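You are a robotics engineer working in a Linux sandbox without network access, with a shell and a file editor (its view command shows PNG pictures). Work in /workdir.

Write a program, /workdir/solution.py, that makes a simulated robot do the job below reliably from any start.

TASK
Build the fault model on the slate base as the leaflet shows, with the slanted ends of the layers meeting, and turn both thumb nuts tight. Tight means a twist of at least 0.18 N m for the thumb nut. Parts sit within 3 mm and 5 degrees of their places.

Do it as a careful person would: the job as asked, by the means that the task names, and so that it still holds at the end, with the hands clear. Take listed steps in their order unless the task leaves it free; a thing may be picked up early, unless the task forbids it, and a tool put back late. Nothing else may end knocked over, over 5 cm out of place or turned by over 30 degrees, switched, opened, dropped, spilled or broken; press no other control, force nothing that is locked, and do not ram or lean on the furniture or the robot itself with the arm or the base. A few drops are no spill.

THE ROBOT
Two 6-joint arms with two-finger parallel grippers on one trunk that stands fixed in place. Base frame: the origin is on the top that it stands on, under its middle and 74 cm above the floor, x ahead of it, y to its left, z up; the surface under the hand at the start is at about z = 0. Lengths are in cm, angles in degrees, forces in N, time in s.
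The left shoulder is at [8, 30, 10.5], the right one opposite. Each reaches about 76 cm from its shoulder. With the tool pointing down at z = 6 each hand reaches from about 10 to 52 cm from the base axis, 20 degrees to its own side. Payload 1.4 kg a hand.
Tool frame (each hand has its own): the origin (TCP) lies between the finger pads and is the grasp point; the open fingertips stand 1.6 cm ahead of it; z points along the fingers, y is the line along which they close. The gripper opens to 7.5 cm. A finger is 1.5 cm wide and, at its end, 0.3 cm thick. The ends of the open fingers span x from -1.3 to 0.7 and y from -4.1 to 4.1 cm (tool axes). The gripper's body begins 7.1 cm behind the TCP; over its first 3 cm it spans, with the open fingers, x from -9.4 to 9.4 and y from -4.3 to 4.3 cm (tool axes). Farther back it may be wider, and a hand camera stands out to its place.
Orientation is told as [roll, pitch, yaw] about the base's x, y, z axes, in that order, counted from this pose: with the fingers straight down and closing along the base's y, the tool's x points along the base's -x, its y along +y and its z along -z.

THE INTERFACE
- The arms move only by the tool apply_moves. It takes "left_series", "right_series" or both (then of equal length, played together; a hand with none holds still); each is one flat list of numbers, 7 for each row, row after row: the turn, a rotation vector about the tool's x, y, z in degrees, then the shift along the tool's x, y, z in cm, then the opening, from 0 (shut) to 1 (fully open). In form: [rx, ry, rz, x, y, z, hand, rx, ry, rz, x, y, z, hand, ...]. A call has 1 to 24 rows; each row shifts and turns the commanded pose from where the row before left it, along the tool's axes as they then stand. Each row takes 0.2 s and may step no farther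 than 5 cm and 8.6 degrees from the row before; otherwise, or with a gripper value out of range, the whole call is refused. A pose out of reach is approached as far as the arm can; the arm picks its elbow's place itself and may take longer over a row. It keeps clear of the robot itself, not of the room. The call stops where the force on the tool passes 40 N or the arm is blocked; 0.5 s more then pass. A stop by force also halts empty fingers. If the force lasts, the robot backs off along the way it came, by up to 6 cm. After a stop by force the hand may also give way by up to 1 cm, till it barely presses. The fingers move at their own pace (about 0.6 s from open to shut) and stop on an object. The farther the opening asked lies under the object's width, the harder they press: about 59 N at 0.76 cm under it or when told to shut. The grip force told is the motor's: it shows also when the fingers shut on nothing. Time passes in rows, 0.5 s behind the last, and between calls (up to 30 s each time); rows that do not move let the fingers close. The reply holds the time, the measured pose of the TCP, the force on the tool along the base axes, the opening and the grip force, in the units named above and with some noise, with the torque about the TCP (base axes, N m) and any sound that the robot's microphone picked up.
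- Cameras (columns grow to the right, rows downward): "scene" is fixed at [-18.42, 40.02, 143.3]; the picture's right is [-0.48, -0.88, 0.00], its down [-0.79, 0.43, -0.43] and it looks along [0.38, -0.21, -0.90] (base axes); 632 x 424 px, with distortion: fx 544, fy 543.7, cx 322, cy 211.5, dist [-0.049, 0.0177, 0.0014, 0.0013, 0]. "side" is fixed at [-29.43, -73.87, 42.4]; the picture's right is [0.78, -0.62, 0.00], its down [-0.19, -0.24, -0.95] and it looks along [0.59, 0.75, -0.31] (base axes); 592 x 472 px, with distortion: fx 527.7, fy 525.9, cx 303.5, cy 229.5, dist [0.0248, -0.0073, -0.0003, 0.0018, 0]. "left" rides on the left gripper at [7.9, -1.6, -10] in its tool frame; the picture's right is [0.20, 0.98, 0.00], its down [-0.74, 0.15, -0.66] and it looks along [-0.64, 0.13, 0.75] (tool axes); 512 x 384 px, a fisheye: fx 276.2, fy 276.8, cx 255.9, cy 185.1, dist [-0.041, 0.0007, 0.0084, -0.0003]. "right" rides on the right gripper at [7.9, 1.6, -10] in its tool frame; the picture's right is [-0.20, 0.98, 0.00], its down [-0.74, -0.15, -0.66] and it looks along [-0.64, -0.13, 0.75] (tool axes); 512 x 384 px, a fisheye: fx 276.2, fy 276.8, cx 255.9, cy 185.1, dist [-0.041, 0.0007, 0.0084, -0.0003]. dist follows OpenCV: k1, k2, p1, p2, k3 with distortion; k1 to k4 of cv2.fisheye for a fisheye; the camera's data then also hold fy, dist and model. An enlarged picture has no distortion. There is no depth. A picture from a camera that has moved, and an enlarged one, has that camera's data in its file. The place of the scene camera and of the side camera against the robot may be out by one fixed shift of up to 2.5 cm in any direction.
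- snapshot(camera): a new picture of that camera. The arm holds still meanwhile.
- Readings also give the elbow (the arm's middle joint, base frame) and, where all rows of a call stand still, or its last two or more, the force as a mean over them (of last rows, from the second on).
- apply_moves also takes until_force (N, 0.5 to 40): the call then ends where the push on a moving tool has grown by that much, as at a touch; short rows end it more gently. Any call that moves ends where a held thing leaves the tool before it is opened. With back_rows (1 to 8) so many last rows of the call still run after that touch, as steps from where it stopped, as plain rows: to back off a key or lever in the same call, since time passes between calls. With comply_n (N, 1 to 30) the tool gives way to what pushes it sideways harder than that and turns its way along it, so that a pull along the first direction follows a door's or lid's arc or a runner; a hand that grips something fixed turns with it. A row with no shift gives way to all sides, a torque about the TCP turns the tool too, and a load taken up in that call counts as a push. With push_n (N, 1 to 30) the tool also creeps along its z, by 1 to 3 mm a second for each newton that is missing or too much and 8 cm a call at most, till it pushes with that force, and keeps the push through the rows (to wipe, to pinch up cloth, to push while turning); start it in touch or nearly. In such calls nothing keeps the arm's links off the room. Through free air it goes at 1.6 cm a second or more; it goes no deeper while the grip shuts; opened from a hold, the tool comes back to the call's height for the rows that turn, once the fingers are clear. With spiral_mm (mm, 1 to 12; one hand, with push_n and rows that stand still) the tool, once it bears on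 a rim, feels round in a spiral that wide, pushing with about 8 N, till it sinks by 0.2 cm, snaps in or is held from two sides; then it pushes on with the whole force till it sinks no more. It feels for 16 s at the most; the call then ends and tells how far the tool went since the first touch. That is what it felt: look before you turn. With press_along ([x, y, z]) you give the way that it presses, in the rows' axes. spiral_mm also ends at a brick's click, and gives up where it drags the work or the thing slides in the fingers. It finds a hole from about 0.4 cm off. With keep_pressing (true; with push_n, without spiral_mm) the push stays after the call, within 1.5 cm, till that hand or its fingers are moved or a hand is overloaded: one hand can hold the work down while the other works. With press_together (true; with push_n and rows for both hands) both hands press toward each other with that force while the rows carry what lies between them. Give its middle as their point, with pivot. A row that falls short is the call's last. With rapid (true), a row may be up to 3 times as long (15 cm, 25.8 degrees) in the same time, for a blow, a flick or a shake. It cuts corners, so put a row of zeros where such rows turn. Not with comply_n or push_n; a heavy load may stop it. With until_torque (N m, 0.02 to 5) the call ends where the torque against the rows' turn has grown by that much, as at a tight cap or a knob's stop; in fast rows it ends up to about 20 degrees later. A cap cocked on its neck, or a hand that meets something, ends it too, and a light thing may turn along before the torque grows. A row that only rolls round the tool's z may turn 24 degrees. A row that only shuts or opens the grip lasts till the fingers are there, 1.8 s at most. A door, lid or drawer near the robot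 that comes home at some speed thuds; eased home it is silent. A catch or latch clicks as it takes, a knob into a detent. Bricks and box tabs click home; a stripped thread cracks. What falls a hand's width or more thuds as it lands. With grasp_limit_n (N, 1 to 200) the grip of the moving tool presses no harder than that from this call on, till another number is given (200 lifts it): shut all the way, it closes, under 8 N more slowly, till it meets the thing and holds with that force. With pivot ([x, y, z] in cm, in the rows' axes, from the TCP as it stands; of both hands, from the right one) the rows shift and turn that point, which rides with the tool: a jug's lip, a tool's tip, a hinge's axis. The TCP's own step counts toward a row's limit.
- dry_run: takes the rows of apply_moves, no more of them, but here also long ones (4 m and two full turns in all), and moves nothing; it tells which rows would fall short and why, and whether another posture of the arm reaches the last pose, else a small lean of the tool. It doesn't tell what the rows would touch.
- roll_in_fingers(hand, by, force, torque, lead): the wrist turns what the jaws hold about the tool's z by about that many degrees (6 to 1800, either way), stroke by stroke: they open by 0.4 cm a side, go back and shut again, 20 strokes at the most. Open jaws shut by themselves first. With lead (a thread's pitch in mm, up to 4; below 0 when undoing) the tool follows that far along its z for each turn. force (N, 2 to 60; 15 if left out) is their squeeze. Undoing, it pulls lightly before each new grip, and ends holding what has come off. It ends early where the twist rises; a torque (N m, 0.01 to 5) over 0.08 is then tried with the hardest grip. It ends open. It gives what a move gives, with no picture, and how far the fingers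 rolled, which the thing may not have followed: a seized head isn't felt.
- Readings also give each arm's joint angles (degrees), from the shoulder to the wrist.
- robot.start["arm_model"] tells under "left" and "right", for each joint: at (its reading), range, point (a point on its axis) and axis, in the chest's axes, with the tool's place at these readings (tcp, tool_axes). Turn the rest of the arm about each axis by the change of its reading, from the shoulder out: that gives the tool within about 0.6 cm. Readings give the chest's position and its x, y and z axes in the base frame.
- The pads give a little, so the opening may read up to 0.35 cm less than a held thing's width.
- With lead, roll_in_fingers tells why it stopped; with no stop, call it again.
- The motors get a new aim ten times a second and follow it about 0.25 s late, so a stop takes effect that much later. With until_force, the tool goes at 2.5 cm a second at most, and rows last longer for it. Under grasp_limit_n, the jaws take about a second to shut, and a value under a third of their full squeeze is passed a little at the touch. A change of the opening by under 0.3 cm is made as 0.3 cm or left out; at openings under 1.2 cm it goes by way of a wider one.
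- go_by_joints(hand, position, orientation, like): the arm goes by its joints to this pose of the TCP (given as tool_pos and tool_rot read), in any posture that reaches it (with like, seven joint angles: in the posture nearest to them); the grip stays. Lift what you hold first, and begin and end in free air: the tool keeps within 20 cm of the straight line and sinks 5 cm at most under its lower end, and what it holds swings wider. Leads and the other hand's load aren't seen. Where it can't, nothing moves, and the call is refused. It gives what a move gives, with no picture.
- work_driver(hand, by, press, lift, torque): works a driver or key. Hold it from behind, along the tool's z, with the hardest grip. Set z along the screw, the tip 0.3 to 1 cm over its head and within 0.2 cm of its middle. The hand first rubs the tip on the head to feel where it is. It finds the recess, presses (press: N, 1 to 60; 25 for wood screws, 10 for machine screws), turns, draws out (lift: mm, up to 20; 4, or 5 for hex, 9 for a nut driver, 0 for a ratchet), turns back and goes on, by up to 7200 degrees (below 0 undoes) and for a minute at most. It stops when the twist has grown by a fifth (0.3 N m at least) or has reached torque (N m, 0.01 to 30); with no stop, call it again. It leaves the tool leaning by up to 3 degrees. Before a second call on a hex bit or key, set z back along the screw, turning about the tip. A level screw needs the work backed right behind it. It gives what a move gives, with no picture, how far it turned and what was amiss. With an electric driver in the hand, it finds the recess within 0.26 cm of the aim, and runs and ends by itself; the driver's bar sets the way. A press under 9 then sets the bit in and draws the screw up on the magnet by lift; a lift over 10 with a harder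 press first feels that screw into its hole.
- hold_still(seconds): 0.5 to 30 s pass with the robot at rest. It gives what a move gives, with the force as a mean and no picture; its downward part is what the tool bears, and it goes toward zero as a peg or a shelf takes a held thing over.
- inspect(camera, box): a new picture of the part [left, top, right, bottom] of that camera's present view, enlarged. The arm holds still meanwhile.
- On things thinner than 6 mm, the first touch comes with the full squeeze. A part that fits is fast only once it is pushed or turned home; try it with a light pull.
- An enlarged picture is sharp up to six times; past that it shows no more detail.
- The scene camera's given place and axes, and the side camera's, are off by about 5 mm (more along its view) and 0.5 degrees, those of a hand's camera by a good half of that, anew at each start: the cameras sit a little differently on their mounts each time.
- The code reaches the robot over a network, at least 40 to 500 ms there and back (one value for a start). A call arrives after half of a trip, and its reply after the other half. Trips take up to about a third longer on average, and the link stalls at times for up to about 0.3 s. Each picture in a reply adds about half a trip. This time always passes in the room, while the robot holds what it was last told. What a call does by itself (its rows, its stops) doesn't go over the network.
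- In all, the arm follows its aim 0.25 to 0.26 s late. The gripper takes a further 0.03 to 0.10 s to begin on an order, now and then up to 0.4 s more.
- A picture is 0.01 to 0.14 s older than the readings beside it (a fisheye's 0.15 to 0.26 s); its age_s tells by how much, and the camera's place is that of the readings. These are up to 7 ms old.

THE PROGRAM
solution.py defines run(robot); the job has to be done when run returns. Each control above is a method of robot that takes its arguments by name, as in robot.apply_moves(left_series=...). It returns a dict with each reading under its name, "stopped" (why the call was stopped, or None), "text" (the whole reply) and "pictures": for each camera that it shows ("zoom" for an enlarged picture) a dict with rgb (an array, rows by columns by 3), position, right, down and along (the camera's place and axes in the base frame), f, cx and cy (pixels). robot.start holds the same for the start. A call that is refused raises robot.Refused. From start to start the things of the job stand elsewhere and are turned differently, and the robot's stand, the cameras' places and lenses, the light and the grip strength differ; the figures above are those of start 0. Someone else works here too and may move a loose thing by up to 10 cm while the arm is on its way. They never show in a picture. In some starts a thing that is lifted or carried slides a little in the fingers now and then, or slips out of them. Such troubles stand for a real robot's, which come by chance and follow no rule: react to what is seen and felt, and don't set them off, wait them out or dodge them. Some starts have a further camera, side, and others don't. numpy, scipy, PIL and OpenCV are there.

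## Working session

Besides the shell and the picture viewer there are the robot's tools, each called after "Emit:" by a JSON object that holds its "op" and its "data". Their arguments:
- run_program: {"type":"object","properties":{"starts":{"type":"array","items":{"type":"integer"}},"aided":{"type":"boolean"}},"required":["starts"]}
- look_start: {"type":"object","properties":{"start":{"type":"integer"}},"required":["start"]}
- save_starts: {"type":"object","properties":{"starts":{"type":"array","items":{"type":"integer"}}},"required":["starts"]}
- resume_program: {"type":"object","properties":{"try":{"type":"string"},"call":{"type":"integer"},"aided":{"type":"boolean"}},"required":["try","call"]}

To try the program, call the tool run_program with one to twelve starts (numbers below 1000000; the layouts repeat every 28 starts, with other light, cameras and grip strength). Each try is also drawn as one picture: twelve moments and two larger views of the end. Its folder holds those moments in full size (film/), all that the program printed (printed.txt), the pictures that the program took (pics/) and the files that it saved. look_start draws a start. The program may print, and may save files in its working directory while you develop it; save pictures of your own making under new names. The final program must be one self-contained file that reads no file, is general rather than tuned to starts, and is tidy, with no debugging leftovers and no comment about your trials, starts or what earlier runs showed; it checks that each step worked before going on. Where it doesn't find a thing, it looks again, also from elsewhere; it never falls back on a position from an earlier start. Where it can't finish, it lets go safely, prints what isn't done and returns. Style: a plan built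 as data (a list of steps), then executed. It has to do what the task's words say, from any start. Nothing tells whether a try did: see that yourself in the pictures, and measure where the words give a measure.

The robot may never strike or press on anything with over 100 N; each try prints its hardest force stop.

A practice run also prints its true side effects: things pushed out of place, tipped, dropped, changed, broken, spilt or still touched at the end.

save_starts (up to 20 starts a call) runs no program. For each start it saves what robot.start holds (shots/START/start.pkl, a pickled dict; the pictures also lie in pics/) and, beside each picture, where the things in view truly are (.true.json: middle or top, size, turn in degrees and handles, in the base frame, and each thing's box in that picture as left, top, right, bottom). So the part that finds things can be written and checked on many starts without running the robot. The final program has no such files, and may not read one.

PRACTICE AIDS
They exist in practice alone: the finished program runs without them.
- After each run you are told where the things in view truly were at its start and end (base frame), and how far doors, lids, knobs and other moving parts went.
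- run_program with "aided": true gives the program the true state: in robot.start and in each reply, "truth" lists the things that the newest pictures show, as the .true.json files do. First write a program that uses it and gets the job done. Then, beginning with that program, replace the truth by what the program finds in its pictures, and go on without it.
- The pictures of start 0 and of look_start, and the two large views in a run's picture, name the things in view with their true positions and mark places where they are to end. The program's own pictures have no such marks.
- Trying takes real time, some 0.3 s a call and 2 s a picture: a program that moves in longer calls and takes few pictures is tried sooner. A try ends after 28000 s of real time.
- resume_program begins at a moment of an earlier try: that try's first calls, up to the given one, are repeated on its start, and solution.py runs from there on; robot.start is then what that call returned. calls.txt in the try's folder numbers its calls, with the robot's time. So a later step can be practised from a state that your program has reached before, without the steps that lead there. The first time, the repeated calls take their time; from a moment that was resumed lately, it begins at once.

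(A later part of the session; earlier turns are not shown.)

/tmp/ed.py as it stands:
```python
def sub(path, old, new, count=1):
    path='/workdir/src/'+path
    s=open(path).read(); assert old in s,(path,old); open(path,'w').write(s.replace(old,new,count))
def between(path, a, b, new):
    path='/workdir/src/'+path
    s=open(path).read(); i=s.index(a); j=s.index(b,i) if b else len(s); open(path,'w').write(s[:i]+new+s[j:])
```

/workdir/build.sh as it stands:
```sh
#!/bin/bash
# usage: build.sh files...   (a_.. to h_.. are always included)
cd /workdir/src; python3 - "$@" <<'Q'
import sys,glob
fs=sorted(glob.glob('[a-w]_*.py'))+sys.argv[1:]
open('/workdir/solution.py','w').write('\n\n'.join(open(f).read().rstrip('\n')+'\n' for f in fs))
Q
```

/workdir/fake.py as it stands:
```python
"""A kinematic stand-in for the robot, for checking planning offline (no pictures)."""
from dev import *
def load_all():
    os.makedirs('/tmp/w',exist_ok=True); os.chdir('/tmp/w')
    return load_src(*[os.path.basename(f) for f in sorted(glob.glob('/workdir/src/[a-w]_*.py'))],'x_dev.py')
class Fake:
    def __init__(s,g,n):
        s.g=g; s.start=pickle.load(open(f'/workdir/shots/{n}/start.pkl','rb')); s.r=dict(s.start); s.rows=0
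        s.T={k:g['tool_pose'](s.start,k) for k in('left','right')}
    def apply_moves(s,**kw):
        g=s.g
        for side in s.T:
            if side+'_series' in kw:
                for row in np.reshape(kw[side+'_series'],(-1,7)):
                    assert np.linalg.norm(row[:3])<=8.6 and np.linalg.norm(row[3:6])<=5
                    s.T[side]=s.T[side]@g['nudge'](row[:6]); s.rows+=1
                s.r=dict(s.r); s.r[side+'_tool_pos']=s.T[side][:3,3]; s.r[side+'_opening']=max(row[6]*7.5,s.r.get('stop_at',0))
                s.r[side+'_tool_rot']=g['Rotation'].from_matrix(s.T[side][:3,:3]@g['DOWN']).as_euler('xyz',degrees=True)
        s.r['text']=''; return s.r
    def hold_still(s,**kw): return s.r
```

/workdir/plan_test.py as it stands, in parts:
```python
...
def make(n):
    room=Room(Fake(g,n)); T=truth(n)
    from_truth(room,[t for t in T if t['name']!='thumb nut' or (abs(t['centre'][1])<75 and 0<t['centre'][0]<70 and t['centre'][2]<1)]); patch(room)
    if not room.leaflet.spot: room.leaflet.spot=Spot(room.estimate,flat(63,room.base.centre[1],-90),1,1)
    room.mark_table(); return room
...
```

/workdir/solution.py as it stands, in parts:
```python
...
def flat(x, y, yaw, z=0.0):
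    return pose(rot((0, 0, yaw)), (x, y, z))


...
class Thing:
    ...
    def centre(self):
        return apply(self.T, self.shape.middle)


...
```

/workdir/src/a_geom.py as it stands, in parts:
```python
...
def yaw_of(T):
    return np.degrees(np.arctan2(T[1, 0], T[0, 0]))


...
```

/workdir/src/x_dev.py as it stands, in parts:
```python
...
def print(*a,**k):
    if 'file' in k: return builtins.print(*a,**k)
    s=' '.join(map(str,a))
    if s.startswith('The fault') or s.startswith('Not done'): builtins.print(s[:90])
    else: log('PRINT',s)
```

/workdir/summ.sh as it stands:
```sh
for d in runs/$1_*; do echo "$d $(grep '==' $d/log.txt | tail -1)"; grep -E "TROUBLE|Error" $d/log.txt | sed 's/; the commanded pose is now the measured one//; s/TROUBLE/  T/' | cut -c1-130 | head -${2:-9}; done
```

```bash
cd /workdir && cat src/g_arm.py src/e_room.py
```

```text
# ---------------------------------------------------------------- moving an arm

SPARE = 1.5


class Trouble(Exception):
    """Something did not go as planned."""


def resample(path, step, swivel):
    """Poses along a path, step cm or swivel degrees apart, with a gentle start and end."""
    lengths = np.cumsum([0] + [max(d / step, a / swivel, 1e-6) for d, a in map(gap, path, path[1:])])
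    paces = np.ones(max(1, math.ceil(lengths[-1])))
    if len(paces) > 2:
        paces = np.r_[0.5, paces[1:], 0.5]
    places = np.interp(np.cumsum(paces) / paces.sum() * lengths[-1], lengths, np.arange(len(path)))
    return [blend(path[k], path[k + 1], t - k) for t in places for k in [min(int(t), len(path) - 2)]]


class Arm:
    """One arm. Its poses are true poses in the table's frame unless they are called commands."""

    def __init__(self, room, side):
        start = room.robot.start
        self.room, self.side = room, side
        self.kin = Kinematics(start["arm_model"][side], np.array(start["chest position"]))
        self.model = ArmModel(room.estimate, self.kin)
        self.outward = 1.0 if side == "left" else -1.0
        self.command = tool_pose(start, side)
        self.q, self.play = self.kin.inverse(self.command), 0.0
        self.aperture = FULL_OPENING
        self.trim = np.zeros(3)
        self.load = self.grasp = None
        self.pedestal = np.array([(*self.kin.foot[:2], z, radius) for z, radius in ((2, 6.8), (7, 6.8), (12, 7.8))])
        self.wary = 0.0

    @property
    def tool(self):
        return self.model.tool(self.q, self.play)

    @property
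    def opening(self):
        return self.room.reading[self.side + "_opening"]

    def update(self, swings=()):
        """Take the new reading; the foot's play lies on the side that it last came from."""
        q = self.kin.inverse(tool_pose(self.room.reading, self.side))
        if q is None:
            q = self.kin.joints(self.room.reading[self.side + "_joint angles"])
        far = [swing for swing in (self.q[0], *swings) if abs(swing - q[0]) > 0.8]
        self.play = np.sign(q[0] - far[-1]) if far else np.clip(self.play + (q[0] - self.q[0]) / 0.13, -1, 1)
        self.q = q

    # What the arm can reach

    def joints(self, T):
        if T is None:
            return None
        q = self.kin.inverse(inv(self.model.stand()) @ T)
        return None if q is None else q - self.model.errors()[0]

    def margin(self, T):
        return self.kin.margin(self.joints(T))

    def eased(self, T, pivot=None, most=30.0, spare=SPARE):
        """T, leant outward about a pivot as little as the joints demand; None if that doesn't help."""
        if self.margin(T) >= spare:
            return T
        pivot = T[:3, 3] if pivot is None else pivot
        axis = np.cross(pivot - self.kin.foot, UP)

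        def leant(angle):
            return about(pivot, np.r_[axis * angle / np.linalg.norm(axis), 0, 0, 0]) @ T

        low, high = 0.0, next((a for a in np.linspace(0, most, 5)[1:] if self.margin(leant(a)) >= spare), None)
        if high is None:
            return None
        while high - low > 0.1:
            half = (low + high) / 2
            low, high = (low, half) if self.margin(leant(half)) >= spare else (half, high)
        return leant(high)

    def balls(self):
        links = link_balls(self.kin, self.model.stand() @ self.kin.frames(self.q + self.model.errors()[0]))
        return np.vstack([links, moved(self.tool, hand_balls(self.opening))])

    def cargo(self):
        """Balls in the tool's frame for the hand and what it holds."""
        if self.load is None:
            return hand_balls(self.aperture)
        return np.vstack([hand_balls(self.opening), moved(inv(self.grasp), self.load.shape.balls)])

    def room_at(self, postures, cargo, obstacles, table=True):
        """How far the arm keeps off everything in each of some postures."""
        frames = self.model.stand() @ self.kin.frames(np.array(postures) + self.model.errors()[0])
        links, hand = link_balls(self.kin, frames), moved(frames[:, 5] @ self.kin.home, cargo)
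        guarded = np.concatenate([links[:, 1:4] - (0, 0, 0, 0.7), moved(frames[:, 0], self.pedestal)], 1)
        own = np.linalg.norm(hand[:, :, None, :3] - guarded[:, None, :, :3], axis=3) - hand[:, :, 3:] - guarded[:, None, :, 3]
        balls = np.concatenate([links[:, 3:], hand], 1).reshape(-1, 4)
        least = clearance(balls, obstacles)
        if table:
            least = np.minimum(least, balls[:, 2] - balls[:, 3])
        return np.minimum(least.reshape(len(frames), -1).min(1), own.min((1, 2)) - self.wary)

    def leeways(self, poses, cargo, obstacles, table=True):
        return self.room_at([self.joints(T) for T in poses], cargo, obstacles, table)

    # Finding a way

    def polar(self, T):
        """Bearing, radius and height about the arm's foot."""
        x, y = T[:2, 3] - self.kin.foot[:2]
        return math.degrees(math.atan2(y, x)), math.hypot(x, y), T[2, 3]

    def at_polar(self, bearing, radius, height, heading=0.0, lean=0.0, sway=0.0):
        return (flat(*self.kin.foot[:2], bearing) @ flat(radius, 0, heading, height)
                @ turn(y=lean) @ turn(x=sway) @ pose(DOWN))

    def poses(self, postures):
        return self.model.stand() @ self.kin.forward(np.array(postures) + self.model.errors()[0])

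    @staticmethod
    def span(a, b):
        """About how far the hand goes between two postures."""
        return np.linalg.norm((b - a) * (0.7, 0.6, 0.6, 0.4, 0.35, 0.22), axis=-1)

    def route(self, goal, margin):
        """Postures on a free way to a pose; close to its ends the way may be as tight as they are."""
        cargo, obstacles = self.cargo(), self.room.obstacles(self)
        ends = [self.joints(self.tool), self.joints(goal)]
        if self.kin.margin(ends[1]) < 0:
            raise Trouble("the %s arm can't reach a pose" % self.side)
        ends[0] = self.q if ends[0] is None else ends[0]
        tight, ends = self.room_at(ends, cargo, obstacles) - 0.15, np.array(ends)
        for wide, slope, effort in ((margin + 1, 0.3, 150), (margin, 0.15, 400), (margin / 2, 0.05, 1500)):
            def blocked(a, b):
                """None for a free move, else the postures up to where it is free."""
                postures = np.linspace(a, b, 2 + int(self.span(a, b) / 1.2))
                need = np.minimum((tight + slope * self.span(postures[:, None], ends)).min(1), wide)
                clear = np.r_[self.room_at(postures, cargo, obstacles) >= need, False]
                return postures[:np.argmin(clear)] if not clear[:-1].all() else None

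            way = self.explore(ends, blocked, effort)
            if way:
                return self.shorten(way, blocked)
        raise Trouble("the %s arm has no free way" % self.side)

    def explore(self, ends, blocked, effort):
        """Grow a tree of free moves from either end till the two meet."""
        rng = np.random.default_rng(0)
        trees = [[[end]] for end in ends]
        low, high = self.kin.limits[:, 0] + SPARE, self.kin.limits[:, 1] - SPARE
        low[[2, 4]], high[4] = (SPARE - 62, -50), 50

        def grow(tree, aim):
            way = tree[int(np.argmin(self.span(np.array([way[-1] for way in tree]), aim)))]
            part = blocked(way[-1], aim)
            if part is None or len(part) > 2:
                tree.append(way + [aim if part is None else part[-2]])
            return part is None

        aim = ends[0]
        for k in range(effort):
            mine, other = trees[k % 2], trees[1 - k % 2]
            count = len(mine)
            grow(mine, aim)
            if len(mine) > count and grow(other, mine[-1][-1]):
                return trees[0][-1] + trees[1][-1][-2::-1]
            t = rng.choice([0, 1, rng.uniform()])
            aim = ends[0] + t * (ends[1] - ends[0]) + rng.normal(0, 1, 6) * (1, 1, 1, 1, 0.6, 1.3) * rng.choice([8, 16, 30])
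            aim = np.clip(aim, low, high)
        return None

    def shorten(self, way, blocked):
        """Leave out corners, and draw the others toward the straight way."""
        for share in (1.0, 0.5, 0.5, 0.3, 1.0):
            k = 1
            while k < len(way) - 1:
                a, corner, b = way[k - 1:k + 2]
                if blocked(a, b) is None:
                    del way[k]
                    continue
                t = self.span(a, corner) / (self.span(a, corner) + self.span(corner, b) + 1e-9)
                drawn = corner + share * (a + t * (b - a) - corner)
                if share < 1 and blocked(a, drawn) is None and blocked(drawn, b) is None:
                    way[k] = drawn
                k += 1
        return way

    # Moving

    def rows(self, poses):
        """Rows for apply_moves, each with the command and the foot's angle that it leads to."""
        out, last = [], self.command
        for T in poses:
            q = self.model.motor_joints(T)
            if q is None:
                raise Trouble("the %s arm is too short for a move" % self.side)
            q = np.clip(q, self.kin.limits[:, 0] + 0.3, self.kin.limits[:, 1] - 0.3)
            first, aim = last, shift(*self.trim) @ self.kin.forward(q)
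            distance, angle = gap(first, aim)
            n = max(1, math.ceil(max(distance / 4.9, angle / 8.5)))
            for k in range(1, n + 1):
                command = blend(first, aim, k / n)
                out.append(([*map(float, offset(last, command)), self.aperture / FULL_OPENING], command, q[0]))
                last = command
        return out

    def send(self, rows, **options):
        """Play rows; returns why they were stopped, or None."""
        for k in range(0, len(rows), 24):
            series, commands, swings = zip(*rows[k:k + 24])
            self.room.reading = reply = self.room.robot.apply_moves(**{self.side + "_series": sum(series, [])}, **options)
            short = "out of reach" in reply["text"]
            stopped = reply["stopped"] or (short and "out of reach") or None
            self.command = tool_pose(reply, self.side) if stopped else commands[-1]
            for arm in self.room.arms:
                arm.update(swings if arm is self and not stopped else ())
            note_move(self, reply, stopped)  # dev
            if "meet the robot" in reply["text"]:
                self.wary += 0.7
            if stopped:
                self.trim = np.zeros(3)
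                return stopped
        return None

    def follow(self, poses, **options):
        stopped = self.send(self.rows(poses), **options)
        if stopped:
            raise Trouble("the %s arm was stopped: %s" % (self.side, stopped))

    def travel(self, goal, margin=2.0):
        self.trim = np.zeros(3)
        way = self.route(goal, margin)
        legs = [self.poses(np.linspace(a, b, 2 + int(self.span(a, b) / 1.5))) for a, b in zip(way, way[1:])]
        self.follow([T for leg in legs for T in resample(leg, 3.5 if self.load else 4.5, 7.5)])

    def line(self, goal, step=2.0):
        if goal is None:
            raise Trouble("the %s arm can't reach a pose" % self.side)
        start = self.tool
        n = math.ceil(max(gap(start, goal)[0] / 1.5, 1))
        self.follow(resample([blend(start, goal, k / n) for k in range(n + 1)], step, 3 * step))

    def settle(self, goal, across=0.06, upward=0.15, tries=5):
        """Trim the command till the tool has truly arrived, in spite of the joints' friction."""
        for _ in range(tries):
            miss = goal[:3, 3] - self.tool[:3, 3]
            if np.hypot(*miss[:2]) < across and abs(miss[2]) < upward:
                break
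            if np.linalg.norm(miss) > 1.5:
                raise Trouble("the %s hand is held up" % self.side)
            self.trim = np.clip(self.trim + 0.8 * miss, -0.7, 0.7)
            self.follow([goal])

    def jaw_row(self, aperture):
        self.aperture = aperture
        return [([0.0] * 6 + [aperture / FULL_OPENING], self.command, self.q[0])]

    def set_jaws(self, aperture, **options):
        return self.send(self.jaw_row(aperture), **options)
# ---------------------------------------------------------------- the robot's shape

FULL_OPENING = 7.5
CAMERA = np.array([7.9, 1.6, -10.0])


class Balls:
    """A body made of balls, given as rows of x, y, z and radius."""

    def __init__(self, rows):
        self.centres, self.radii = rows[:, :3], rows[:, 3]

    def height(self, points):
        return (cdist(points, self.centres) - self.radii).min(1)

    def hides(self, eye, points, grow=0.0):
        rays = points - eye
        length = np.linalg.norm(rays, axis=1, keepdims=True)
        along = rays / length @ (self.centres - eye).T
        nearest = np.clip(along, 0, length)
        beside = ((self.centres - eye) ** 2).sum(1) - 2 * along * nearest + nearest ** 2
        return (beside < (self.radii + grow) ** 2).any(1)


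def chain(a, b, n):
    return np.linspace(np.array(a, float), np.array(b, float), n)


def moved(T, balls):
    """Balls carried to a pose, or to each of many."""
    centres = balls[:, :3] @ np.swapaxes(T[..., :3, :3], -1, -2) + T[..., None, :3, 3]
    return np.concatenate([centres, np.broadcast_to(balls[:, 3:], centres.shape[:-1] + (1,))], -1)


def hand_balls(opening):
    """Balls in the tool's frame that cover the fingers, body, motor and camera."""
    y = opening / 2
    finger = np.vstack([chain((0.35, y + 0.2, 1.3, 0.3), (0.0, y + 1.1, -6.0, 1.3), 7),
                        chain((-0.5, y + 0.2, 1.3, 0.3), (-4.0, y + 0.9, -5.0, 1.3), 6),
                        chain((-6.3, y + 1.0, -6.4, 1.3), (-8.5, y + 1.0, -6.8, 1.3), 2)])
    body = [(x, v, -8.3, 1.4) for x in np.linspace(-8.4, -0.3, 6) for v in (-3.2, -1.6, 0, 1.6, 3.2)]
    rest = [(-4.4, 0, -11.5, 3.3), (-4.4, 0, -15, 3.6), (-8, 0, -10.5, 2), (8.3, 1.6, -10.6, 1.8),
            (8.3, -1.6, -10.6, 1.8)]
    return np.vstack([finger, finger * (1, -1, 1, 1), body, rest, chain((0, 0, -12, 1.2), (6, 0, -11.2, 1.6), 4)])


def hand_solids(opening):
    """The fingers and the gripper's body, as they block the hand camera's view."""
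    outline = ((0.6, 1.6, 0.3), (-0.7, 1.6, 0.3), (0.9, -7, 2.3), (-6.6, -7, 2.3))
    fingers = [Solid([(x, side * (opening / 2 + t), z) for x, z, thick in outline for t in (0, thick)])
               for side in (-1, 1)]
    return fingers + [box((-9.4, 0.9), (-4.5, 4.5), (-20, -6.0))]


def link_balls(kin, frames):
    """Balls along the upper arm, forearm and wrist."""
    shoulder, elbow, bend, wrist = kin.points[1:5]
    links = (chain((*shoulder, 5.5), (*elbow, 5.5), 5), chain((*elbow + (6, 0, 6), 5), (*bend, 4.5), 5),
             np.array([(*wrist, 5.5)]))
    return np.concatenate([moved(frames[..., i + 1, :, :], balls) for i, balls in enumerate(links)], -2)


def column(*rings):
    """The hull of level rings, each given as x, y, z and radius."""
    return Solid(np.vstack([arc_marks(ring[:3], ring[3], 10)[:, :3] for ring in rings]))


def fixed_solids(feet):
    """The camera's mast, and the arms' feet with their plates."""
    solids = [column((0, 0, 0, 5.7), (0, 0, 5, 5.7), (0, 0, 11, 3.7)), column((0, 0, 10, 2.9), (-22, 0, 60, 4.0))]
    for x, y, _ in feet:
        solids += [box((x - 3.8, x + 3.8), (y - 10.2, y + 10.2), (0, 0.4)), column((x, y, 0, 4.0), (x, y, 8, 4.0))]
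    return solids


def clearance(balls, obstacles):
    """How far each ball keeps off the obstacles, which are pairs of a body and its pose."""
    least = np.full(len(balls), 99.0)
    for body, T in obstacles:
        least = np.minimum(least, body.height(apply(inv(T), balls[:, :3])))
    return least - balls[:, 3]
```

```bash
cd /workdir && cat > /tmp/l5.py <<'E'
import sys; sys.path.insert(0,'/workdir')
sys.argv=['x','33']
exec(open('/workdir/t_find.py').read())
print(room.leaflet.centre, yaw_of(room.leaflet.T), room.base.centre, ref.base.centre)
for l in room.layers: print(l.name,l.centre,yaw_of(l.T))
E
python3 /tmp/l5.py
```

```text
33 t 10.4 zooms 16 [] [] median 1.2 []
[65.84 15.93 13.25] -98.52247433425235 [38.4  19.88  1.1 ] [37.2 19.8  1.1]
left pink layer [38.17 43.48  1.2 ] 79.70090806682609
left red layer [ 25.29 -22.67   0.8 ] -162.2642291055768
left black layer [51.31 67.94  0.65] -10.153525834224098
left blue layer [15.21 11.45  0.8 ] -150.53882235201854
left cream layer [27.46 57.41  1.  ] -107.0702630419271
left green layer [ 48.67 -27.69   0.65] -87.92677872510059
right red layer [ 45.34 -17.25   0.8 ] 6.91991229614311
right black layer [56.61 56.74  0.65] -66.56080274859794
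right blue layer [13.47 -9.97  0.8 ] 49.94903285776189
right cream layer [17.73 23.96  1.  ] -96.10038930225313
right yellow layer [47.08 -3.84  1.2 ] 42.36432888140244
right green layer [54.39 33.46  0.65] 87.9323918754323
```

```bash
cd /workdir && python3 - <<'E'
s=open('plan_test.py').read()
s=s.replace("flat(63,room.base.centre[1],-90)","flat(64.7,15.9,-98.5) if n==5 else flat(63,room.base.centre[1],-90)")
open('plan_test.py','w').write(s)
E
python3 plan_test.py 5; grep -E "bring|shove|Trouble" /tmp/w/log.txt; ./build.sh x_dev.py && python3 -c "
import ast;ast.parse(open('/workdir/solution.py').read())" && python3 -m pyflakes solution.py 2>&1 | head
```

```text
5 24 15.7 2008 []
  bring left pink layer left final [37.  43.3  1.2] 80 -> [38.   42.46] 155
  bring left red layer right final [ 24.2 -22.7   0.8] -162 -> [ 23.46 -20.93] 173
  bring left black layer left final [50.1  67.7   0.65] -10 -> [45.08 47.86] -60
  bring left blue layer left final [14.1 11.3  0.8] -150 -> [18.14  9.01] -175
  bring left green layer right final [ 47.5  -27.7    0.65] -88 -> [33.73 -2.35] -138
  bring right red layer right final [ 44.2 -17.3   0.8] 7 -> [ 44.66 -17.16] -68
  shove right black layer left 6 -90 35 1 5.0
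  bring right black layer left final [49.88 54.26  0.65] -67 -> [24.02 21.6 ] -92
  bring right blue layer right final [ 12.4 -10.1   0.8] 50 -> [20.79  0.1 ] -25
  bring right yellow layer right final [45.9 -3.9  1.2] 42 -> [41.37 -2.51] 142
  bring right green layer left final [53.2  33.3   0.65] 88 -> [23.59 13.98] -112
python3.13: No module named pyflakes
```

Emit:
{"op": "run_program", "data": {"starts": [84,85,86,87,88,89,90,91,92,93,94,95]}}

```text
start 84: the program ran to its end; ended at 1677 s after 1074 calls; force stops 0; side effects: none; picture: runs/024_start84/film.png
truly, at the start (base frame, cm): slate base middle [40.8, 9.0, 6.7], turned 100.0 degrees; pink layer middle [50.7, 48.9, 1.2], turned 72.0 degrees; red layer middle [28.9, -35.6, 0.8], turned -102.0 degrees; black layer middle [38.7, 55.0, 0.7], turned 155.0 degrees; blue layer middle [36.5, -14.4, 0.8], turned -37.0 degrees; cream layer middle [26.2, 29.0, 1.0], turned 100.0 degrees; green layer middle [56.9, -27.1, 0.7], turned 99.0 degrees; red layer middle [39.0, -36.7, 0.8], turned -81.0 degrees; black layer middle [27.3, 44.9, 0.7], turned 4.0 degrees; blue layer middle [10.6, -9.2, 0.8], turned -58.0 degrees; cream layer middle [19.7, 3.1, 1.0], turned 88.0 degrees; yellow layer middle [46.3, -15.7, 1.2], turned -91.0 degrees; green layer middle [43.0, 32.6, 0.7], turned 110.0 degrees; thumb nut middle [25.4, 17.1, 0.7], turned -114.0 degrees; thumb nut middle [15.4, -23.0, 0.7], turned -7.0 degrees; leaflet middle [62.7, 7.4, 13.3], turned -94.0 degrees
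truly, at the end (base frame, cm): slate base middle [40.8, 9.0, 6.7], turned 100.0 degrees; pink layer middle [41.5, 4.9, 3.4], turned 100.0 degrees; red layer middle [41.7, 4.5, 5.4], turned 100.0 degrees; black layer middle [41.7, 4.0, 6.8], turned 100.0 degrees; blue layer middle [41.7, 3.7, 8.3], turned 101.0 degrees; cream layer middle [41.9, 3.3, 10.1], turned 101.0 degrees; green layer middle [41.9, 3.0, 11.7], turned 102.0 degrees; red layer middle [39.7, 15.1, 3.0], turned 100.0 degrees; black layer middle [39.7, 14.8, 4.4], turned 100.0 degrees; blue layer middle [39.9, 14.4, 5.9], turned 100.0 degrees; cream layer middle [39.9, 14.0, 7.7], turned 100.0 degrees; yellow layer middle [40.0, 13.4, 9.9], turned 101.0 degrees; green layer middle [40.0, 13.1, 11.7], turned 100.0 degrees; thumb nut middle [41.7, 3.9, 13.1], turned -125.0 degrees; thumb nut middle [39.9, 14.2, 13.1], turned -91.0 degrees
The fault model is built and both thumb nuts are tight.

start 85: the program ran to its end; ended at 1625 s after 829 calls; force stops 0; side effects: none; picture: runs/024_start85/film.png
truly, at the start (base frame, cm): slate base middle [39.1, -17.5, 6.7], turned -90.0 degrees; pink layer middle [19.0, -14.1, 1.2], turned 122.0 degrees; red layer middle [18.9, -28.4, 0.8], turned -164.0 degrees; black layer middle [43.7, 25.3, 0.7], turned 101.0 degrees; blue layer middle [24.0, -39.1, 0.8], turned -104.0 degrees; cream layer middle [22.5, 10.1, 1.0], turned -150.0 degrees; green layer middle [22.7, -68.9, 0.7], turned -65.0 degrees; red layer middle [20.4, -56.1, 0.8], turned -69.0 degrees; black layer middle [26.9, 21.8, 0.7], turned 74.0 degrees; blue layer middle [53.6, -50.2, 0.8], turned -108.0 degrees; cream layer middle [52.2, 11.8, 1.0], turned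 -116.0 degrees; yellow layer middle [40.3, -43.7, 1.2], turned -140.0 degrees; green layer middle [41.9, 8.7, 0.7], turned 106.0 degrees; thumb nut middle [11.5, 11.4, 0.7], turned -3.0 degrees; thumb nut middle [10.1, -6.8, 0.7], turned 109.0 degrees; leaflet middle [62.3, -19.9, 13.3], turned -79.0 degrees
truly, at the end (base frame, cm): slate base middle [39.1, -17.5, 6.7], turned -90.0 degrees; pink layer middle [39.0, -13.3, 3.4], turned -90.0 degrees; red layer middle [39.1, -12.7, 5.4], turned -90.0 degrees; black layer middle [39.1, -12.4, 6.8], turned -90.0 degrees; blue layer middle [39.1, -12.1, 8.3], turned -90.0 degrees; cream layer middle [39.1, -11.7, 10.1], turned -90.0 degrees; green layer middle [39.1, -11.2, 11.7], turned -90.0 degrees; red layer middle [39.1, -23.6, 3.0], turned -90.0 degrees; black layer middle [39.1, -23.2, 4.4], turned -90.0 degrees; blue layer middle [39.1, -22.9, 5.9], turned -91.0 degrees; cream layer middle [39.1, -22.5, 7.7], turned -91.0 degrees; yellow layer middle [39.1, -21.9, 9.9], turned -90.0 degrees; green layer middle [39.1, -21.6, 11.7], turned -90.0 degrees; thumb nut middle [39.1, -22.7, 13.1], turned -29.0 degrees; thumb nut middle [39.1, -12.3, 13.1], turned 75.0 degrees; plaster spine middle [26.5, 60.6, 3.0], turned -85.0 degrees
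The fault model is built and both thumb nuts are tight.

start 86: the program ran to its end; ended at 1529 s after 919 calls; force stops 0; side effects: none; picture: runs/024_start86/film.png
truly, at the start (base frame, cm): slate base middle [33.3, -15.6, 6.7], turned -82.0 degrees; pink layer middle [25.7, 23.4, 1.2], turned -118.0 degrees; red layer middle [38.0, -64.9, 0.8], turned 89.0 degrees; black layer middle [46.3, 20.1, 0.7], turned -177.0 degrees; blue layer middle [16.4, -43.9, 0.8], turned 102.0 degrees; cream layer middle [4.5, 12.2, 1.0], turned 163.0 degrees; green layer middle [46.5, -45.0, 0.7], turned -158.0 degrees; red layer middle [26.3, -38.9, 0.8], turned -39.0 degrees; black layer middle [29.7, 5.7, 0.7], turned 19.0 degrees; blue layer middle [30.5, -50.8, 0.8], turned 25.0 degrees; cream layer middle [19.8, -24.5, 1.0], turned 121.0 degrees; yellow layer middle [47.0, -23.0, 1.2], turned -87.0 degrees; green layer middle [43.6, -8.3, 0.7], turned 93.0 degrees; thumb nut middle [40.3, 5.4, 0.7], turned -160.0 degrees; thumb nut middle [15.5, -9.3, 0.7], turned 177.0 degrees; leaflet middle [61.3, -17.4, 13.3], turned -85.0 degrees
truly, at the end (base frame, cm): slate base middle [33.3, -15.6, 6.7], turned -82.0 degrees; pink layer middle [32.7, -11.5, 3.4], turned -81.0 degrees; red layer middle [32.6, -10.9, 5.4], turned -82.0 degrees; black layer middle [32.6, -10.6, 6.8], turned -82.0 degrees; blue layer middle [32.6, -10.3, 8.3], turned -82.0 degrees; cream layer middle [32.5, -9.9, 10.1], turned -82.0 degrees; green layer middle [32.5, -9.4, 11.7], turned -82.0 degrees; red layer middle [34.1, -21.6, 3.0], turned -82.0 degrees; black layer middle [34.1, -21.4, 4.4], turned -82.0 degrees; blue layer middle [34.0, -21.0, 5.9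], turned -83.0 degrees; cream layer middle [34.0, -20.5, 7.7], turned -82.0 degrees; yellow layer middle [34.0, -20.0, 9.9], turned -82.0 degrees; green layer middle [33.9, -19.7, 11.7], turned -82.0 degrees; thumb nut middle [34.0, -20.8, 13.1], turned -132.0 degrees; thumb nut middle [32.5, -10.5, 13.1], turned 111.0 degrees; plaster spine middle [23.8, 61.2, 3.0], turned -84.0 degrees
The fault model is built and both thumb nuts are tight.

start 87: the program ran to its end; ended at 2071 s after 1489 calls; force stops 0; side effects: none; picture: runs/024_start87/film.png
truly, at the start (base frame, cm): slate base middle [36.4, 7.2, 6.7], turned 91.0 degrees; pink layer middle [51.6, 40.2, 1.2], turned 170.0 degrees; red layer middle [24.9, -39.1, 0.8], turned 119.0 degrees; black layer middle [33.6, 36.7, 0.7], turned 164.0 degrees; blue layer middle [22.1, 1.5, 0.8], turned -24.0 degrees; cream layer middle [15.1, 52.5, 1.0], turned -61.0 degrees; green layer middle [43.5, -26.9, 0.7], turned -77.0 degrees; red layer middle [20.5, -11.6, 0.8], turned 107.0 degrees; black layer middle [36.4, 57.4, 0.7], turned -109.0 degrees; blue layer middle [42.8, -13.5, 0.8], turned 85.0 degrees; cream layer middle [47.3, 8.4, 1.0], turned 81.0 degrees; yellow layer middle [34.5, -17.3, 1.2], turned -82.0 degrees; green layer middle [7.9, 13.2, 0.7], turned -24.0 degrees; thumb nut middle [26.1, 24.8, 0.7], turned -134.0 degrees; thumb nut middle [21.9, -20.1, 0.7], turned -20.0 degrees; leaflet middle [61.9, 7.8, 13.3], turned -90.0 degrees
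truly, at the end (base frame, cm): slate base middle [36.4, 7.2, 6.7], turned 91.0 degrees; pink layer middle [36.5, 3.1, 3.4], turned 91.0 degrees; red layer middle [36.4, 2.6, 5.4], turned 91.0 degrees; black layer middle [36.4, 2.1, 6.8], turned 91.0 degrees; blue layer middle [36.5, 1.8, 8.3], turned 91.0 degrees; cream layer middle [36.5, 1.5, 10.1], turned 91.0 degrees; green layer middle [36.4, 1.1, 11.7], turned 92.0 degrees; red layer middle [36.2, 13.3, 3.0], turned 91.0 degrees; black layer middle [36.3, 13.1, 4.5], turned 91.0 degrees; blue layer middle [36.3, 12.7, 5.9], turned 91.0 degrees; cream layer middle [36.3, 12.3, 7.7], turned 90.0 degrees; yellow layer middle [36.3, 11.7, 9.9], turned 90.0 degrees; green layer middle [36.3, 11.3, 11.8], turned 91.0 degrees; thumb nut middle [36.5, 2.0, 13.1], turned -134.0 degrees; thumb nut middle [76.9, 91.4, 0.5], turned -171.0 degrees
Not done: screw the right thumb nut tight; take the hands clear.

start 88: the program ran to its end; ended at 1000 s after 694 calls; force stops 0; side effects: none; picture: runs/024_start88/film.png
truly, at the start (base frame, cm): slate base middle [40.4, 14.2, 6.7], turned -92.0 degrees; pink layer middle [25.2, 47.0, 1.2], turned 5.0 degrees; red layer middle [32.7, -25.1, 0.8], turned 152.0 degrees; black layer middle [49.4, 61.6, 0.7], turned 162.0 degrees; blue layer middle [26.0, -2.3, 0.8], turned -145.0 degrees; cream layer middle [25.7, 70.8, 1.0], turned -56.0 degrees; green layer middle [39.6, -6.3, 0.7], turned 12.0 degrees; red layer middle [12.2, -7.3, 0.8], turned -161.0 degrees; black layer middle [10.3, 52.2, 0.7], turned 174.0 degrees; blue layer middle [47.7, -22.3, 0.8], turned -9.0 degrees; cream layer middle [24.6, 34.3, 1.0], turned -123.0 degrees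; yellow layer middle [25.2, 16.9, 1.2], turned 54.0 degrees; green layer middle [42.1, 46.0, 0.7], turned -92.0 degrees; thumb nut middle [11.4, 46.1, 0.7], turned 84.0 degrees; thumb nut middle [13.4, 8.1, 0.7], turned 39.0 degrees; leaflet middle [58.9, 32.6, 13.3], turned -86.0 degrees
truly, at the end (base frame, cm): slate base middle [40.4, 14.2, 6.7], turned -92.0 degrees; pink layer middle [40.6, 18.3, 3.4], turned -92.0 degrees; red layer middle [40.6, 18.9, 5.4], turned -92.0 degrees; black layer middle [40.6, 19.2, 6.9], turned -92.0 degrees; blue layer middle [40.6, 19.5, 8.3], turned -92.0 degrees; cream layer middle [40.6, 20.0, 10.1], turned -92.0 degrees; green layer middle [40.7, 20.4, 11.8], turned -93.0 degrees; red layer middle [40.2, 8.1, 3.0], turned -92.0 degrees; black layer middle [17.4, 23.5, 1.8], turned -135.0 degrees; blue layer middle [47.7, -22.3, 0.8], turned -9.0 degrees; cream layer middle [25.5, 28.4, 1.0], turned -128.0 degrees; yellow layer middle [25.2, 16.9, 1.2], turned 54.0 degrees; green layer middle [42.1, 46.0, 0.7], turned -92.0 degrees; thumb nut middle [11.4, 46.1, 0.7], turned 84.0 degrees; thumb nut middle [13.4, 8.1, 0.7], turned 39.0 degrees
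Not done: put the right black layer on its rods; put the right blue layer on its rods; put

start 89: the program ran to its end; ended at 1399 s after 860 calls; force stops 0; side effects: none; picture: runs/024_start89/film.png
truly, at the start (base frame, cm): slate base middle [37.2, 19.8, 6.7], turned -79.0 degrees; pink layer middle [37.0, 43.3, 1.2], turned -100.0 degrees; red layer middle [24.2, -22.7, 0.8], turned 18.0 degrees; black layer middle [50.1, 67.7, 0.7], turned 170.0 degrees; blue layer middle [14.1, 11.3, 0.8], turned 30.0 degrees; cream layer middle [26.3, 57.2, 1.0], turned 73.0 degrees; green layer middle [47.5, -27.7, 0.7], turned 92.0 degrees; red layer middle [44.2, -17.3, 0.8], turned 7.0 degrees; black layer middle [55.4, 56.6, 0.7], turned -67.0 degrees; blue layer middle [12.4, -10.1, 0.8], turned 50.0 degrees; cream layer middle [16.6, 23.8, 1.0], turned -96.0 degrees; yellow layer middle [45.9, -3.9, 1.2], turned 42.0 degrees; green layer middle [53.2, 33.3, 0.7], turned 88.0 degrees; thumb nut middle [29.1, 45.7, 0.7], turned -40.0 degrees; thumb nut middle [27.2, -9.4, 0.7], turned 91.0 degrees; plaster spine middle [47.2, 97.8, 3.0], turned -97.0 degrees
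truly, at the end (base frame, cm): slate base middle [37.2, 19.8, 6.7], turned -79.0 degrees; pink layer middle [36.4, 23.8, 3.4], turned -80.0 degrees; red layer middle [36.3, 24.4, 5.4], turned -79.0 degrees; black layer middle [36.2, 24.7, 6.8], turned -79.0 degrees; blue layer middle [36.3, 25.0, 8.3], turned -79.0 degrees; cream layer middle [36.2, 25.3, 10.1], turned -79.0 degrees; green layer middle [36.0, 25.9, 11.7], turned -80.0 degrees; red layer middle [38.3, 13.7, 3.0], turned -79.0 degrees; black layer middle [38.3, 14.0, 4.4], turned -79.0 degrees; blue layer middle [38.3, 14.4, 5.9], turned -79.0 degrees; cream layer middle [38.2, 14.9, 7.7], turned -79.0 degrees; yellow layer middle [38.1, 15.5, 9.9], turned -79.0 degrees; green layer middle [38.0, 15.7, 11.7], turned -79.0 degrees; thumb nut middle [36.2, 24.9, 13.1], turned -63.0 degrees; thumb nut middle [38.2, 14.7, 13.1], turned 161.0 degrees
The fault model is built and both thumb nuts are tight.

start 90: the program ran to its end; ended at 980 s after 640 calls; force stops 0; side effects: none; picture: runs/024_start90/film.png
truly, at the start (base frame, cm): slate base middle [35.6, 10.3, 6.7], turned -91.0 degrees; pink layer middle [38.4, 33.0, 1.2], turned -12.0 degrees; red layer middle [50.9, -40.9, 0.8], turned 111.0 degrees; black layer middle [51.9, 44.6, 0.7], turned 108.0 degrees; blue layer middle [27.4, -9.4, 0.8], turned 14.0 degrees; cream layer middle [17.7, 48.0, 1.0], turned 20.0 degrees; green layer middle [15.2, -22.5, 0.7], turned -179.0 degrees; red layer middle [51.4, -21.7, 0.8], turned -114.0 degrees; black layer middle [23.4, 35.2, 0.7], turned -161.0 degrees; blue layer middle [32.5, -20.9, 0.8], turned -97.0 degrees; cream layer middle [14.0, 15.6, 1.0], turned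 121.0 degrees; yellow layer middle [21.8, -35.1, 1.2], turned 27.0 degrees; green layer middle [46.6, 20.7, 0.7], turned -89.0 degrees; thumb nut middle [39.9, 40.0, 0.7], turned 16.0 degrees; thumb nut middle [42.7, -10.8, 0.7], turned 176.0 degrees; leaflet middle [60.9, 7.9, 13.3], turned -93.0 degrees
truly, at the end (base frame, cm): slate base middle [35.6, 10.3, 6.7], turned -91.0 degrees; pink layer middle [35.7, 14.4, 3.4], turned -92.0 degrees; red layer middle [35.8, 14.9, 5.4], turned -91.0 degrees; black layer middle [35.8, 15.3, 6.9], turned -91.0 degrees; blue layer middle [35.7, 15.6, 8.3], turned -91.0 degrees; cream layer middle [35.7, 16.0, 10.1], turned -92.0 degrees; green layer middle [35.8, 16.4, 11.8], turned -92.0 degrees; red layer middle [35.4, 4.2, 3.0], turned -92.0 degrees; black layer middle [35.5, 4.4, 4.5], turned -91.0 degrees; blue layer middle [35.5, 4.8, 5.9], turned -91.0 degrees; cream layer middle [35.5, 5.2, 7.7], turned -91.0 degrees; yellow layer middle [35.5, 5.9, 9.9], turned -91.0 degrees; green layer middle [47.0, 12.4, 0.7], turned -90.0 degrees; thumb nut middle [39.9, 40.0, 0.7], turned 16.0 degrees; thumb nut middle [42.7, -10.8, 0.7], turned 176.0 degrees
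Not done: put the right green layer on its rods; screw the left thumb nut tight; screw the

start 91: the program ran to its end; ended at 1383 s after 882 calls; force stops 0; side effects: none; picture: runs/024_start91/film.png
truly, at the start (base frame, cm): slate base middle [36.9, -13.8, 6.7], turned -82.0 degrees; pink layer middle [44.4, 10.5, 1.2], turned 16.0 degrees; red layer middle [45.4, -55.2, 0.8], turned -154.0 degrees; black layer middle [52.7, 25.7, 0.7], turned -140.0 degrees; blue layer middle [35.3, -43.3, 0.8], turned -59.0 degrees; cream layer middle [12.6, 8.5, 1.0], turned 20.0 degrees; green layer middle [22.6, -35.7, 0.7], turned 69.0 degrees; red layer middle [47.3, -39.3, 0.8], turned 130.0 degrees; black layer middle [28.4, 34.4, 0.7], turned 9.0 degrees; blue layer middle [22.0, -48.3, 0.8], turned 0.0 degrees; cream layer middle [31.0, 7.5, 1.0], turned 66.0 degrees; yellow layer middle [21.5, -15.7, 1.2], turned 175.0 degrees; green layer middle [20.6, -4.4, 0.7], turned 0.0 degrees; thumb nut middle [10.1, -9.3, 0.7], turned -27.0 degrees; thumb nut middle [50.7, -14.9, 0.7], turned -175.0 degrees; leaflet middle [64.8, -14.5, 13.3], turned -87.0 degrees
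truly, at the end (base frame, cm): slate base middle [36.9, -13.8, 6.7], turned -82.0 degrees; pink layer middle [36.3, -9.7, 3.4], turned -82.0 degrees; red layer middle [36.3, -9.1, 5.4], turned -81.0 degrees; black layer middle [36.2, -8.8, 6.8], turned -82.0 degrees; blue layer middle [36.2, -8.5, 8.3], turned -82.0 degrees; cream layer middle [36.2, -8.2, 10.1], turned -82.0 degrees; green layer middle [36.1, -7.7, 11.7], turned -82.0 degrees; red layer middle [37.8, -19.9, 3.0], turned -82.0 degrees; black layer middle [37.8, -19.5, 4.4], turned -82.0 degrees; blue layer middle [37.6, -19.3, 5.9], turned -82.0 degrees; cream layer middle [37.6, -18.8, 7.7], turned -82.0 degrees; yellow layer middle [37.5, -18.2, 9.9], turned -82.0 degrees; green layer middle [37.5, -17.8, 11.7], turned -82.0 degrees; thumb nut middle [36.2, -8.7, 13.1], turned -72.0 degrees; thumb nut middle [37.7, -19.0, 13.1], turned -177.0 degrees; plaster spine middle [27.6, 64.9, 3.0], turned -84.0 degrees
The fault model is built and both thumb nuts are tight.

start 92: the program ran to its end; ended at 792 s after 533 calls; force stops 0; side effects: none; picture: runs/024_start92/film.png
truly, at the start (base frame, cm): slate base middle [36.8, 20.1, 6.7], turned -97.0 degrees; pink layer middle [31.6, 52.8, 1.2], turned -113.0 degrees; red layer middle [30.3, -22.5, 0.8], turned 120.0 degrees; black layer middle [53.5, 56.3, 0.7], turned -124.0 degrees; blue layer middle [59.3, -17.7, 0.8], turned 133.0 degrees; cream layer middle [14.2, 49.3, 1.0], turned -13.0 degrees; green layer middle [9.6, -6.8, 0.7], turned 164.0 degrees; red layer middle [33.5, -4.1, 0.8], turned -82.0 degrees; black layer middle [16.8, 59.5, 0.7], turned -12.0 degrees; blue layer middle [15.4, 3.1,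 0.8], turned 24.0 degrees; cream layer middle [20.6, 30.4, 1.0], turned -162.0 degrees; yellow layer middle [44.0, -4.0, 1.2], turned -98.0 degrees; green layer middle [41.3, 43.7, 0.7], turned 82.0 degrees; thumb nut middle [23.0, 15.3, 0.7], turned -77.0 degrees; thumb nut middle [30.3, 39.5, 0.7], turned 125.0 degrees; leaflet middle [63.7, 21.6, 13.3], turned -95.0 degrees
truly, at the end (base frame, cm): slate base middle [36.8, 20.1, 6.7], turned -97.0 degrees; pink layer middle [37.3, 24.2, 3.4], turned -97.0 degrees; red layer middle [37.4, 24.8, 5.4], turned -98.0 degrees; black layer middle [37.5, 25.1, 6.9], turned -98.0 degrees; blue layer middle [37.5, 25.4, 8.3], turned -98.0 degrees; cream layer middle [37.6, 25.7, 10.1], turned -98.0 degrees; green layer middle [37.5, 26.2, 11.8], turned -98.0 degrees; red layer middle [35.9, 14.0, 3.0], turned -98.0 degrees; black layer middle [36.1, 14.3, 4.5], turned -98.0 degrees; blue layer middle [36.1, 14.6, 5.9], turned -98.0 degrees; cream layer middle [20.6, 30.4, 1.0], turned -162.0 degrees; yellow layer middle [44.0, -4.0, 1.2], turned -98.0 degrees; green layer middle [41.3, 43.7, 0.7], turned 82.0 degrees; thumb nut middle [23.0, 15.3, 0.7], turned -77.0 degrees; thumb nut middle [30.3, 39.5, 0.7], turned 125.0 degrees
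Not done: put the right cream layer on its rods; put the right yellow layer on its rods; p

start 93: the program ran to its end; ended at 1140 s after 727 calls; force stops 0; side effects: none; picture: runs/024_start93/film.png
truly, at the start (base frame, cm): slate base middle [39.4, 17.9, 6.7], turned -100.0 degrees; pink layer middle [18.4, 28.7, 1.2], turned -46.0 degrees; red layer middle [19.6, -24.6, 0.8], turned -24.0 degrees; black layer middle [49.8, 65.9, 0.7], turned -26.0 degrees; blue layer middle [13.4, -7.4, 0.8], turned 92.0 degrees; cream layer middle [11.8, 53.6, 1.0], turned -87.0 degrees; green layer middle [29.3, -3.6, 0.7], turned 153.0 degrees; red layer middle [10.4, 13.5, 0.8], turned 138.0 degrees; black layer middle [50.4, 46.9, 0.7], turned 77.0 degrees; blue layer middle [40.5, -14.0, 0.8], turned -46.0 degrees; cream layer middle [26.3, 48.3, 1.0], turned -40.0 degrees; yellow layer middle [57.7, -14.1, 1.2], turned -141.0 degrees; green layer middle [42.0, 49.5, 0.7], turned -111.0 degrees; thumb nut middle [41.3, -1.5, 0.7], turned -23.0 degrees; thumb nut middle [28.3, 16.2, 0.7], turned 20.0 degrees; leaflet middle [61.4, 16.8, 13.3], turned -101.0 degrees
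truly, at the end (base frame, cm): slate base middle [39.4, 17.9, 6.7], turned -100.0 degrees; pink layer middle [40.1, 22.0, 3.4], turned -100.0 degrees; red layer middle [40.3, 22.5, 5.4], turned -101.0 degrees; black layer middle [40.4, 22.9, 6.9], turned -100.0 degrees; blue layer middle [40.4, 23.2, 8.3], turned -100.0 degrees; cream layer middle [40.4, 23.5, 10.1], turned -100.0 degrees; green layer middle [40.6, 23.9, 11.8], turned -100.0 degrees; black layer middle [38.4, 12.1, 4.5], turned -102.0 degrees; blue layer middle [38.5, 12.6, 5.9], turned -100.0 degrees; cream layer middle [38.6, 13.0, 7.7], turned -101.0 degrees; yellow layer middle [61.4, -14.4, 1.2], turned -127.0 degrees; green layer middle [42.0, 49.5, 0.7], turned -111.0 degrees; thumb nut middle [41.3, -1.5, 0.7], turned -23.0 degrees; thumb nut middle [28.3, 16.2, 0.7], turned 20.0 degrees; post nut middle [12.7, -91.2, 5.9], turned -96.0 degrees; binding bar middle [17.7, -91.7, 4.7], turned -96.0 degrees
Not done: put the right yellow layer on its rods; put the right green layer on its rods; s

start 94: the program ran to its end; ended at 688 s after 396 calls; force stops 0; side effects: none; picture: runs/024_start94/film.png
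truly, at the start (base frame, cm): slate base middle [33.2, -19.2, 6.7], turned -87.0 degrees; pink layer middle [52.8, 12.7, 1.2], turned 71.0 degrees; red layer middle [26.1, -52.3, 0.8], turned 166.0 degrees; black layer middle [50.8, 29.9, 0.7], turned 38.0 degrees; blue layer middle [42.0, -42.5, 0.8], turned -13.0 degrees; cream layer middle [33.6, 7.3, 1.0], turned 23.0 degrees; green layer middle [53.8, -51.7, 0.7], turned 4.0 degrees; red layer middle [20.0, -32.9, 0.8], turned 46.0 degrees; black layer middle [32.0, 22.1, 0.7], turned -68.0 degrees; blue layer middle [17.2, -43.8, 0.8], turned -165.0 degrees; cream layer middle [16.5, 3.3, 1.0], turned 65.0 degrees; yellow layer middle [21.2, -13.8, 1.2], turned 89.0 degrees; green layer middle [44.4, 3.3, 0.7], turned -86.0 degrees; thumb nut middle [46.9, -32.3, 0.7], turned 85.0 degrees; thumb nut middle [48.3, -21.4, 0.7], turned 146.0 degrees; leaflet middle [64.7, -17.7, 13.3], turned -93.0 degrees
truly, at the end (base frame, cm): slate base middle [33.2, -19.2, 6.7], turned -87.0 degrees; pink layer middle [33.0, -15.0, 3.4], turned -86.0 degrees; red layer middle [32.9, -14.5, 5.4], turned -87.0 degrees; black layer middle [32.9, -14.1, 6.9], turned -87.0 degrees; blue layer middle [32.9, -13.8, 8.3], turned -87.0 degrees; cream layer middle [32.8, -13.4, 10.1], turned -86.0 degrees; green layer middle [32.8, -12.9, 11.8], turned -86.0 degrees; red layer middle [20.0, -32.9, 0.8], turned 46.0 degrees; black layer middle [32.0, 22.1, 0.7], turned -68.0 degrees; blue layer middle [17.2, -43.8, 0.8], turned -165.0 degrees; cream layer middle [16.5, 3.3, 1.0], turned 65.0 degrees; yellow layer middle [21.2, -13.8, 1.2], turned 89.0 degrees; green layer middle [44.4, 3.3, 0.7], turned -86.0 degrees; thumb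 nut middle [46.9, -32.3, 0.7], turned 85.0 degrees; thumb nut middle [48.3, -21.4, 0.7], turned 146.0 degrees; plaster spine middle [33.7, 61.7, 3.0], turned -88.0 degrees
Not done: put the right red layer on its rods; put the right black layer on its rods; put

start 95: the program ran to its end; ended at 1829 s after 1090 calls; force stops 0; side effects: none; picture: runs/024_start95/film.png
truly, at the start (base frame, cm): slate base middle [36.3, 3.2, 6.7], turned -87.0 degrees; pink layer middle [36.1, 30.0, 1.2], turned -89.0 degrees; red layer middle [32.1, -31.1, 0.8], turned 102.0 degrees; black layer middle [35.4, 44.2, 0.7], turned -69.0 degrees; blue layer middle [20.1, -34.7, 0.8], turned 116.0 degrees; cream layer middle [17.8, 37.3, 1.0], turned 133.0 degrees; green layer middle [50.9, -36.6, 0.7], turned 136.0 degrees; red layer middle [17.0, -0.7, 0.8], turned -154.0 degrees; black layer middle [16.4, 18.6, 0.7], turned -94.0 degrees; blue layer middle [34.6, -18.6, 0.8], turned 4.0 degrees; cream layer middle [27.3, 24.3, 1.0], turned -79.0 degrees; yellow layer middle [50.7, -20.3, 1.2], turned -107.0 degrees; green layer middle [44.4, 27.2, 0.7], turned -99.0 degrees; thumb nut middle [7.0, -11.0, 0.7], turned -124.0 degrees; thumb nut middle [25.7, 6.6, 0.7], turned -25.0 degrees; leaflet middle [59.9, 10.4, 13.3], turned -87.0 degrees
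truly, at the end (base frame, cm): slate base middle [36.3, 3.2, 6.7], turned -87.0 degrees; pink layer middle [36.0, 7.2, 3.4], turned -88.0 degrees; red layer middle [36.0, 7.8, 5.4], turned -88.0 degrees; black layer middle [36.0, 8.2, 6.8], turned -88.0 degrees; blue layer middle [36.0, 8.5, 8.3], turned -88.0 degrees; cream layer middle [36.0, 8.8, 10.1], turned -88.0 degrees; green layer middle [35.9, 9.3, 11.7], turned -87.0 degrees; red layer middle [36.6, -2.9, 3.0], turned -88.0 degrees; black layer middle [36.5, -2.6, 4.5], turned -88.0 degrees; blue layer middle [36.5, -2.2, 5.9], turned -88.0 degrees; cream layer middle [36.5, -1.8, 7.7], turned -87.0 degrees; yellow layer middle [36.5, -1.3, 9.9], turned -88.0 degrees; green layer middle [36.5, -1.0, 11.8], turned -88.0 degrees; thumb nut middle [20.7, -12.2, 0.7], turned -167.0 degrees; thumb nut middle [36.0, 8.3, 13.1], turned -42.0 degrees; plaster spine middle [34.3, 83.5, 3.0], turned -89.0 degrees
Not done: screw the right thumb nut tight; take the hands clear.
```

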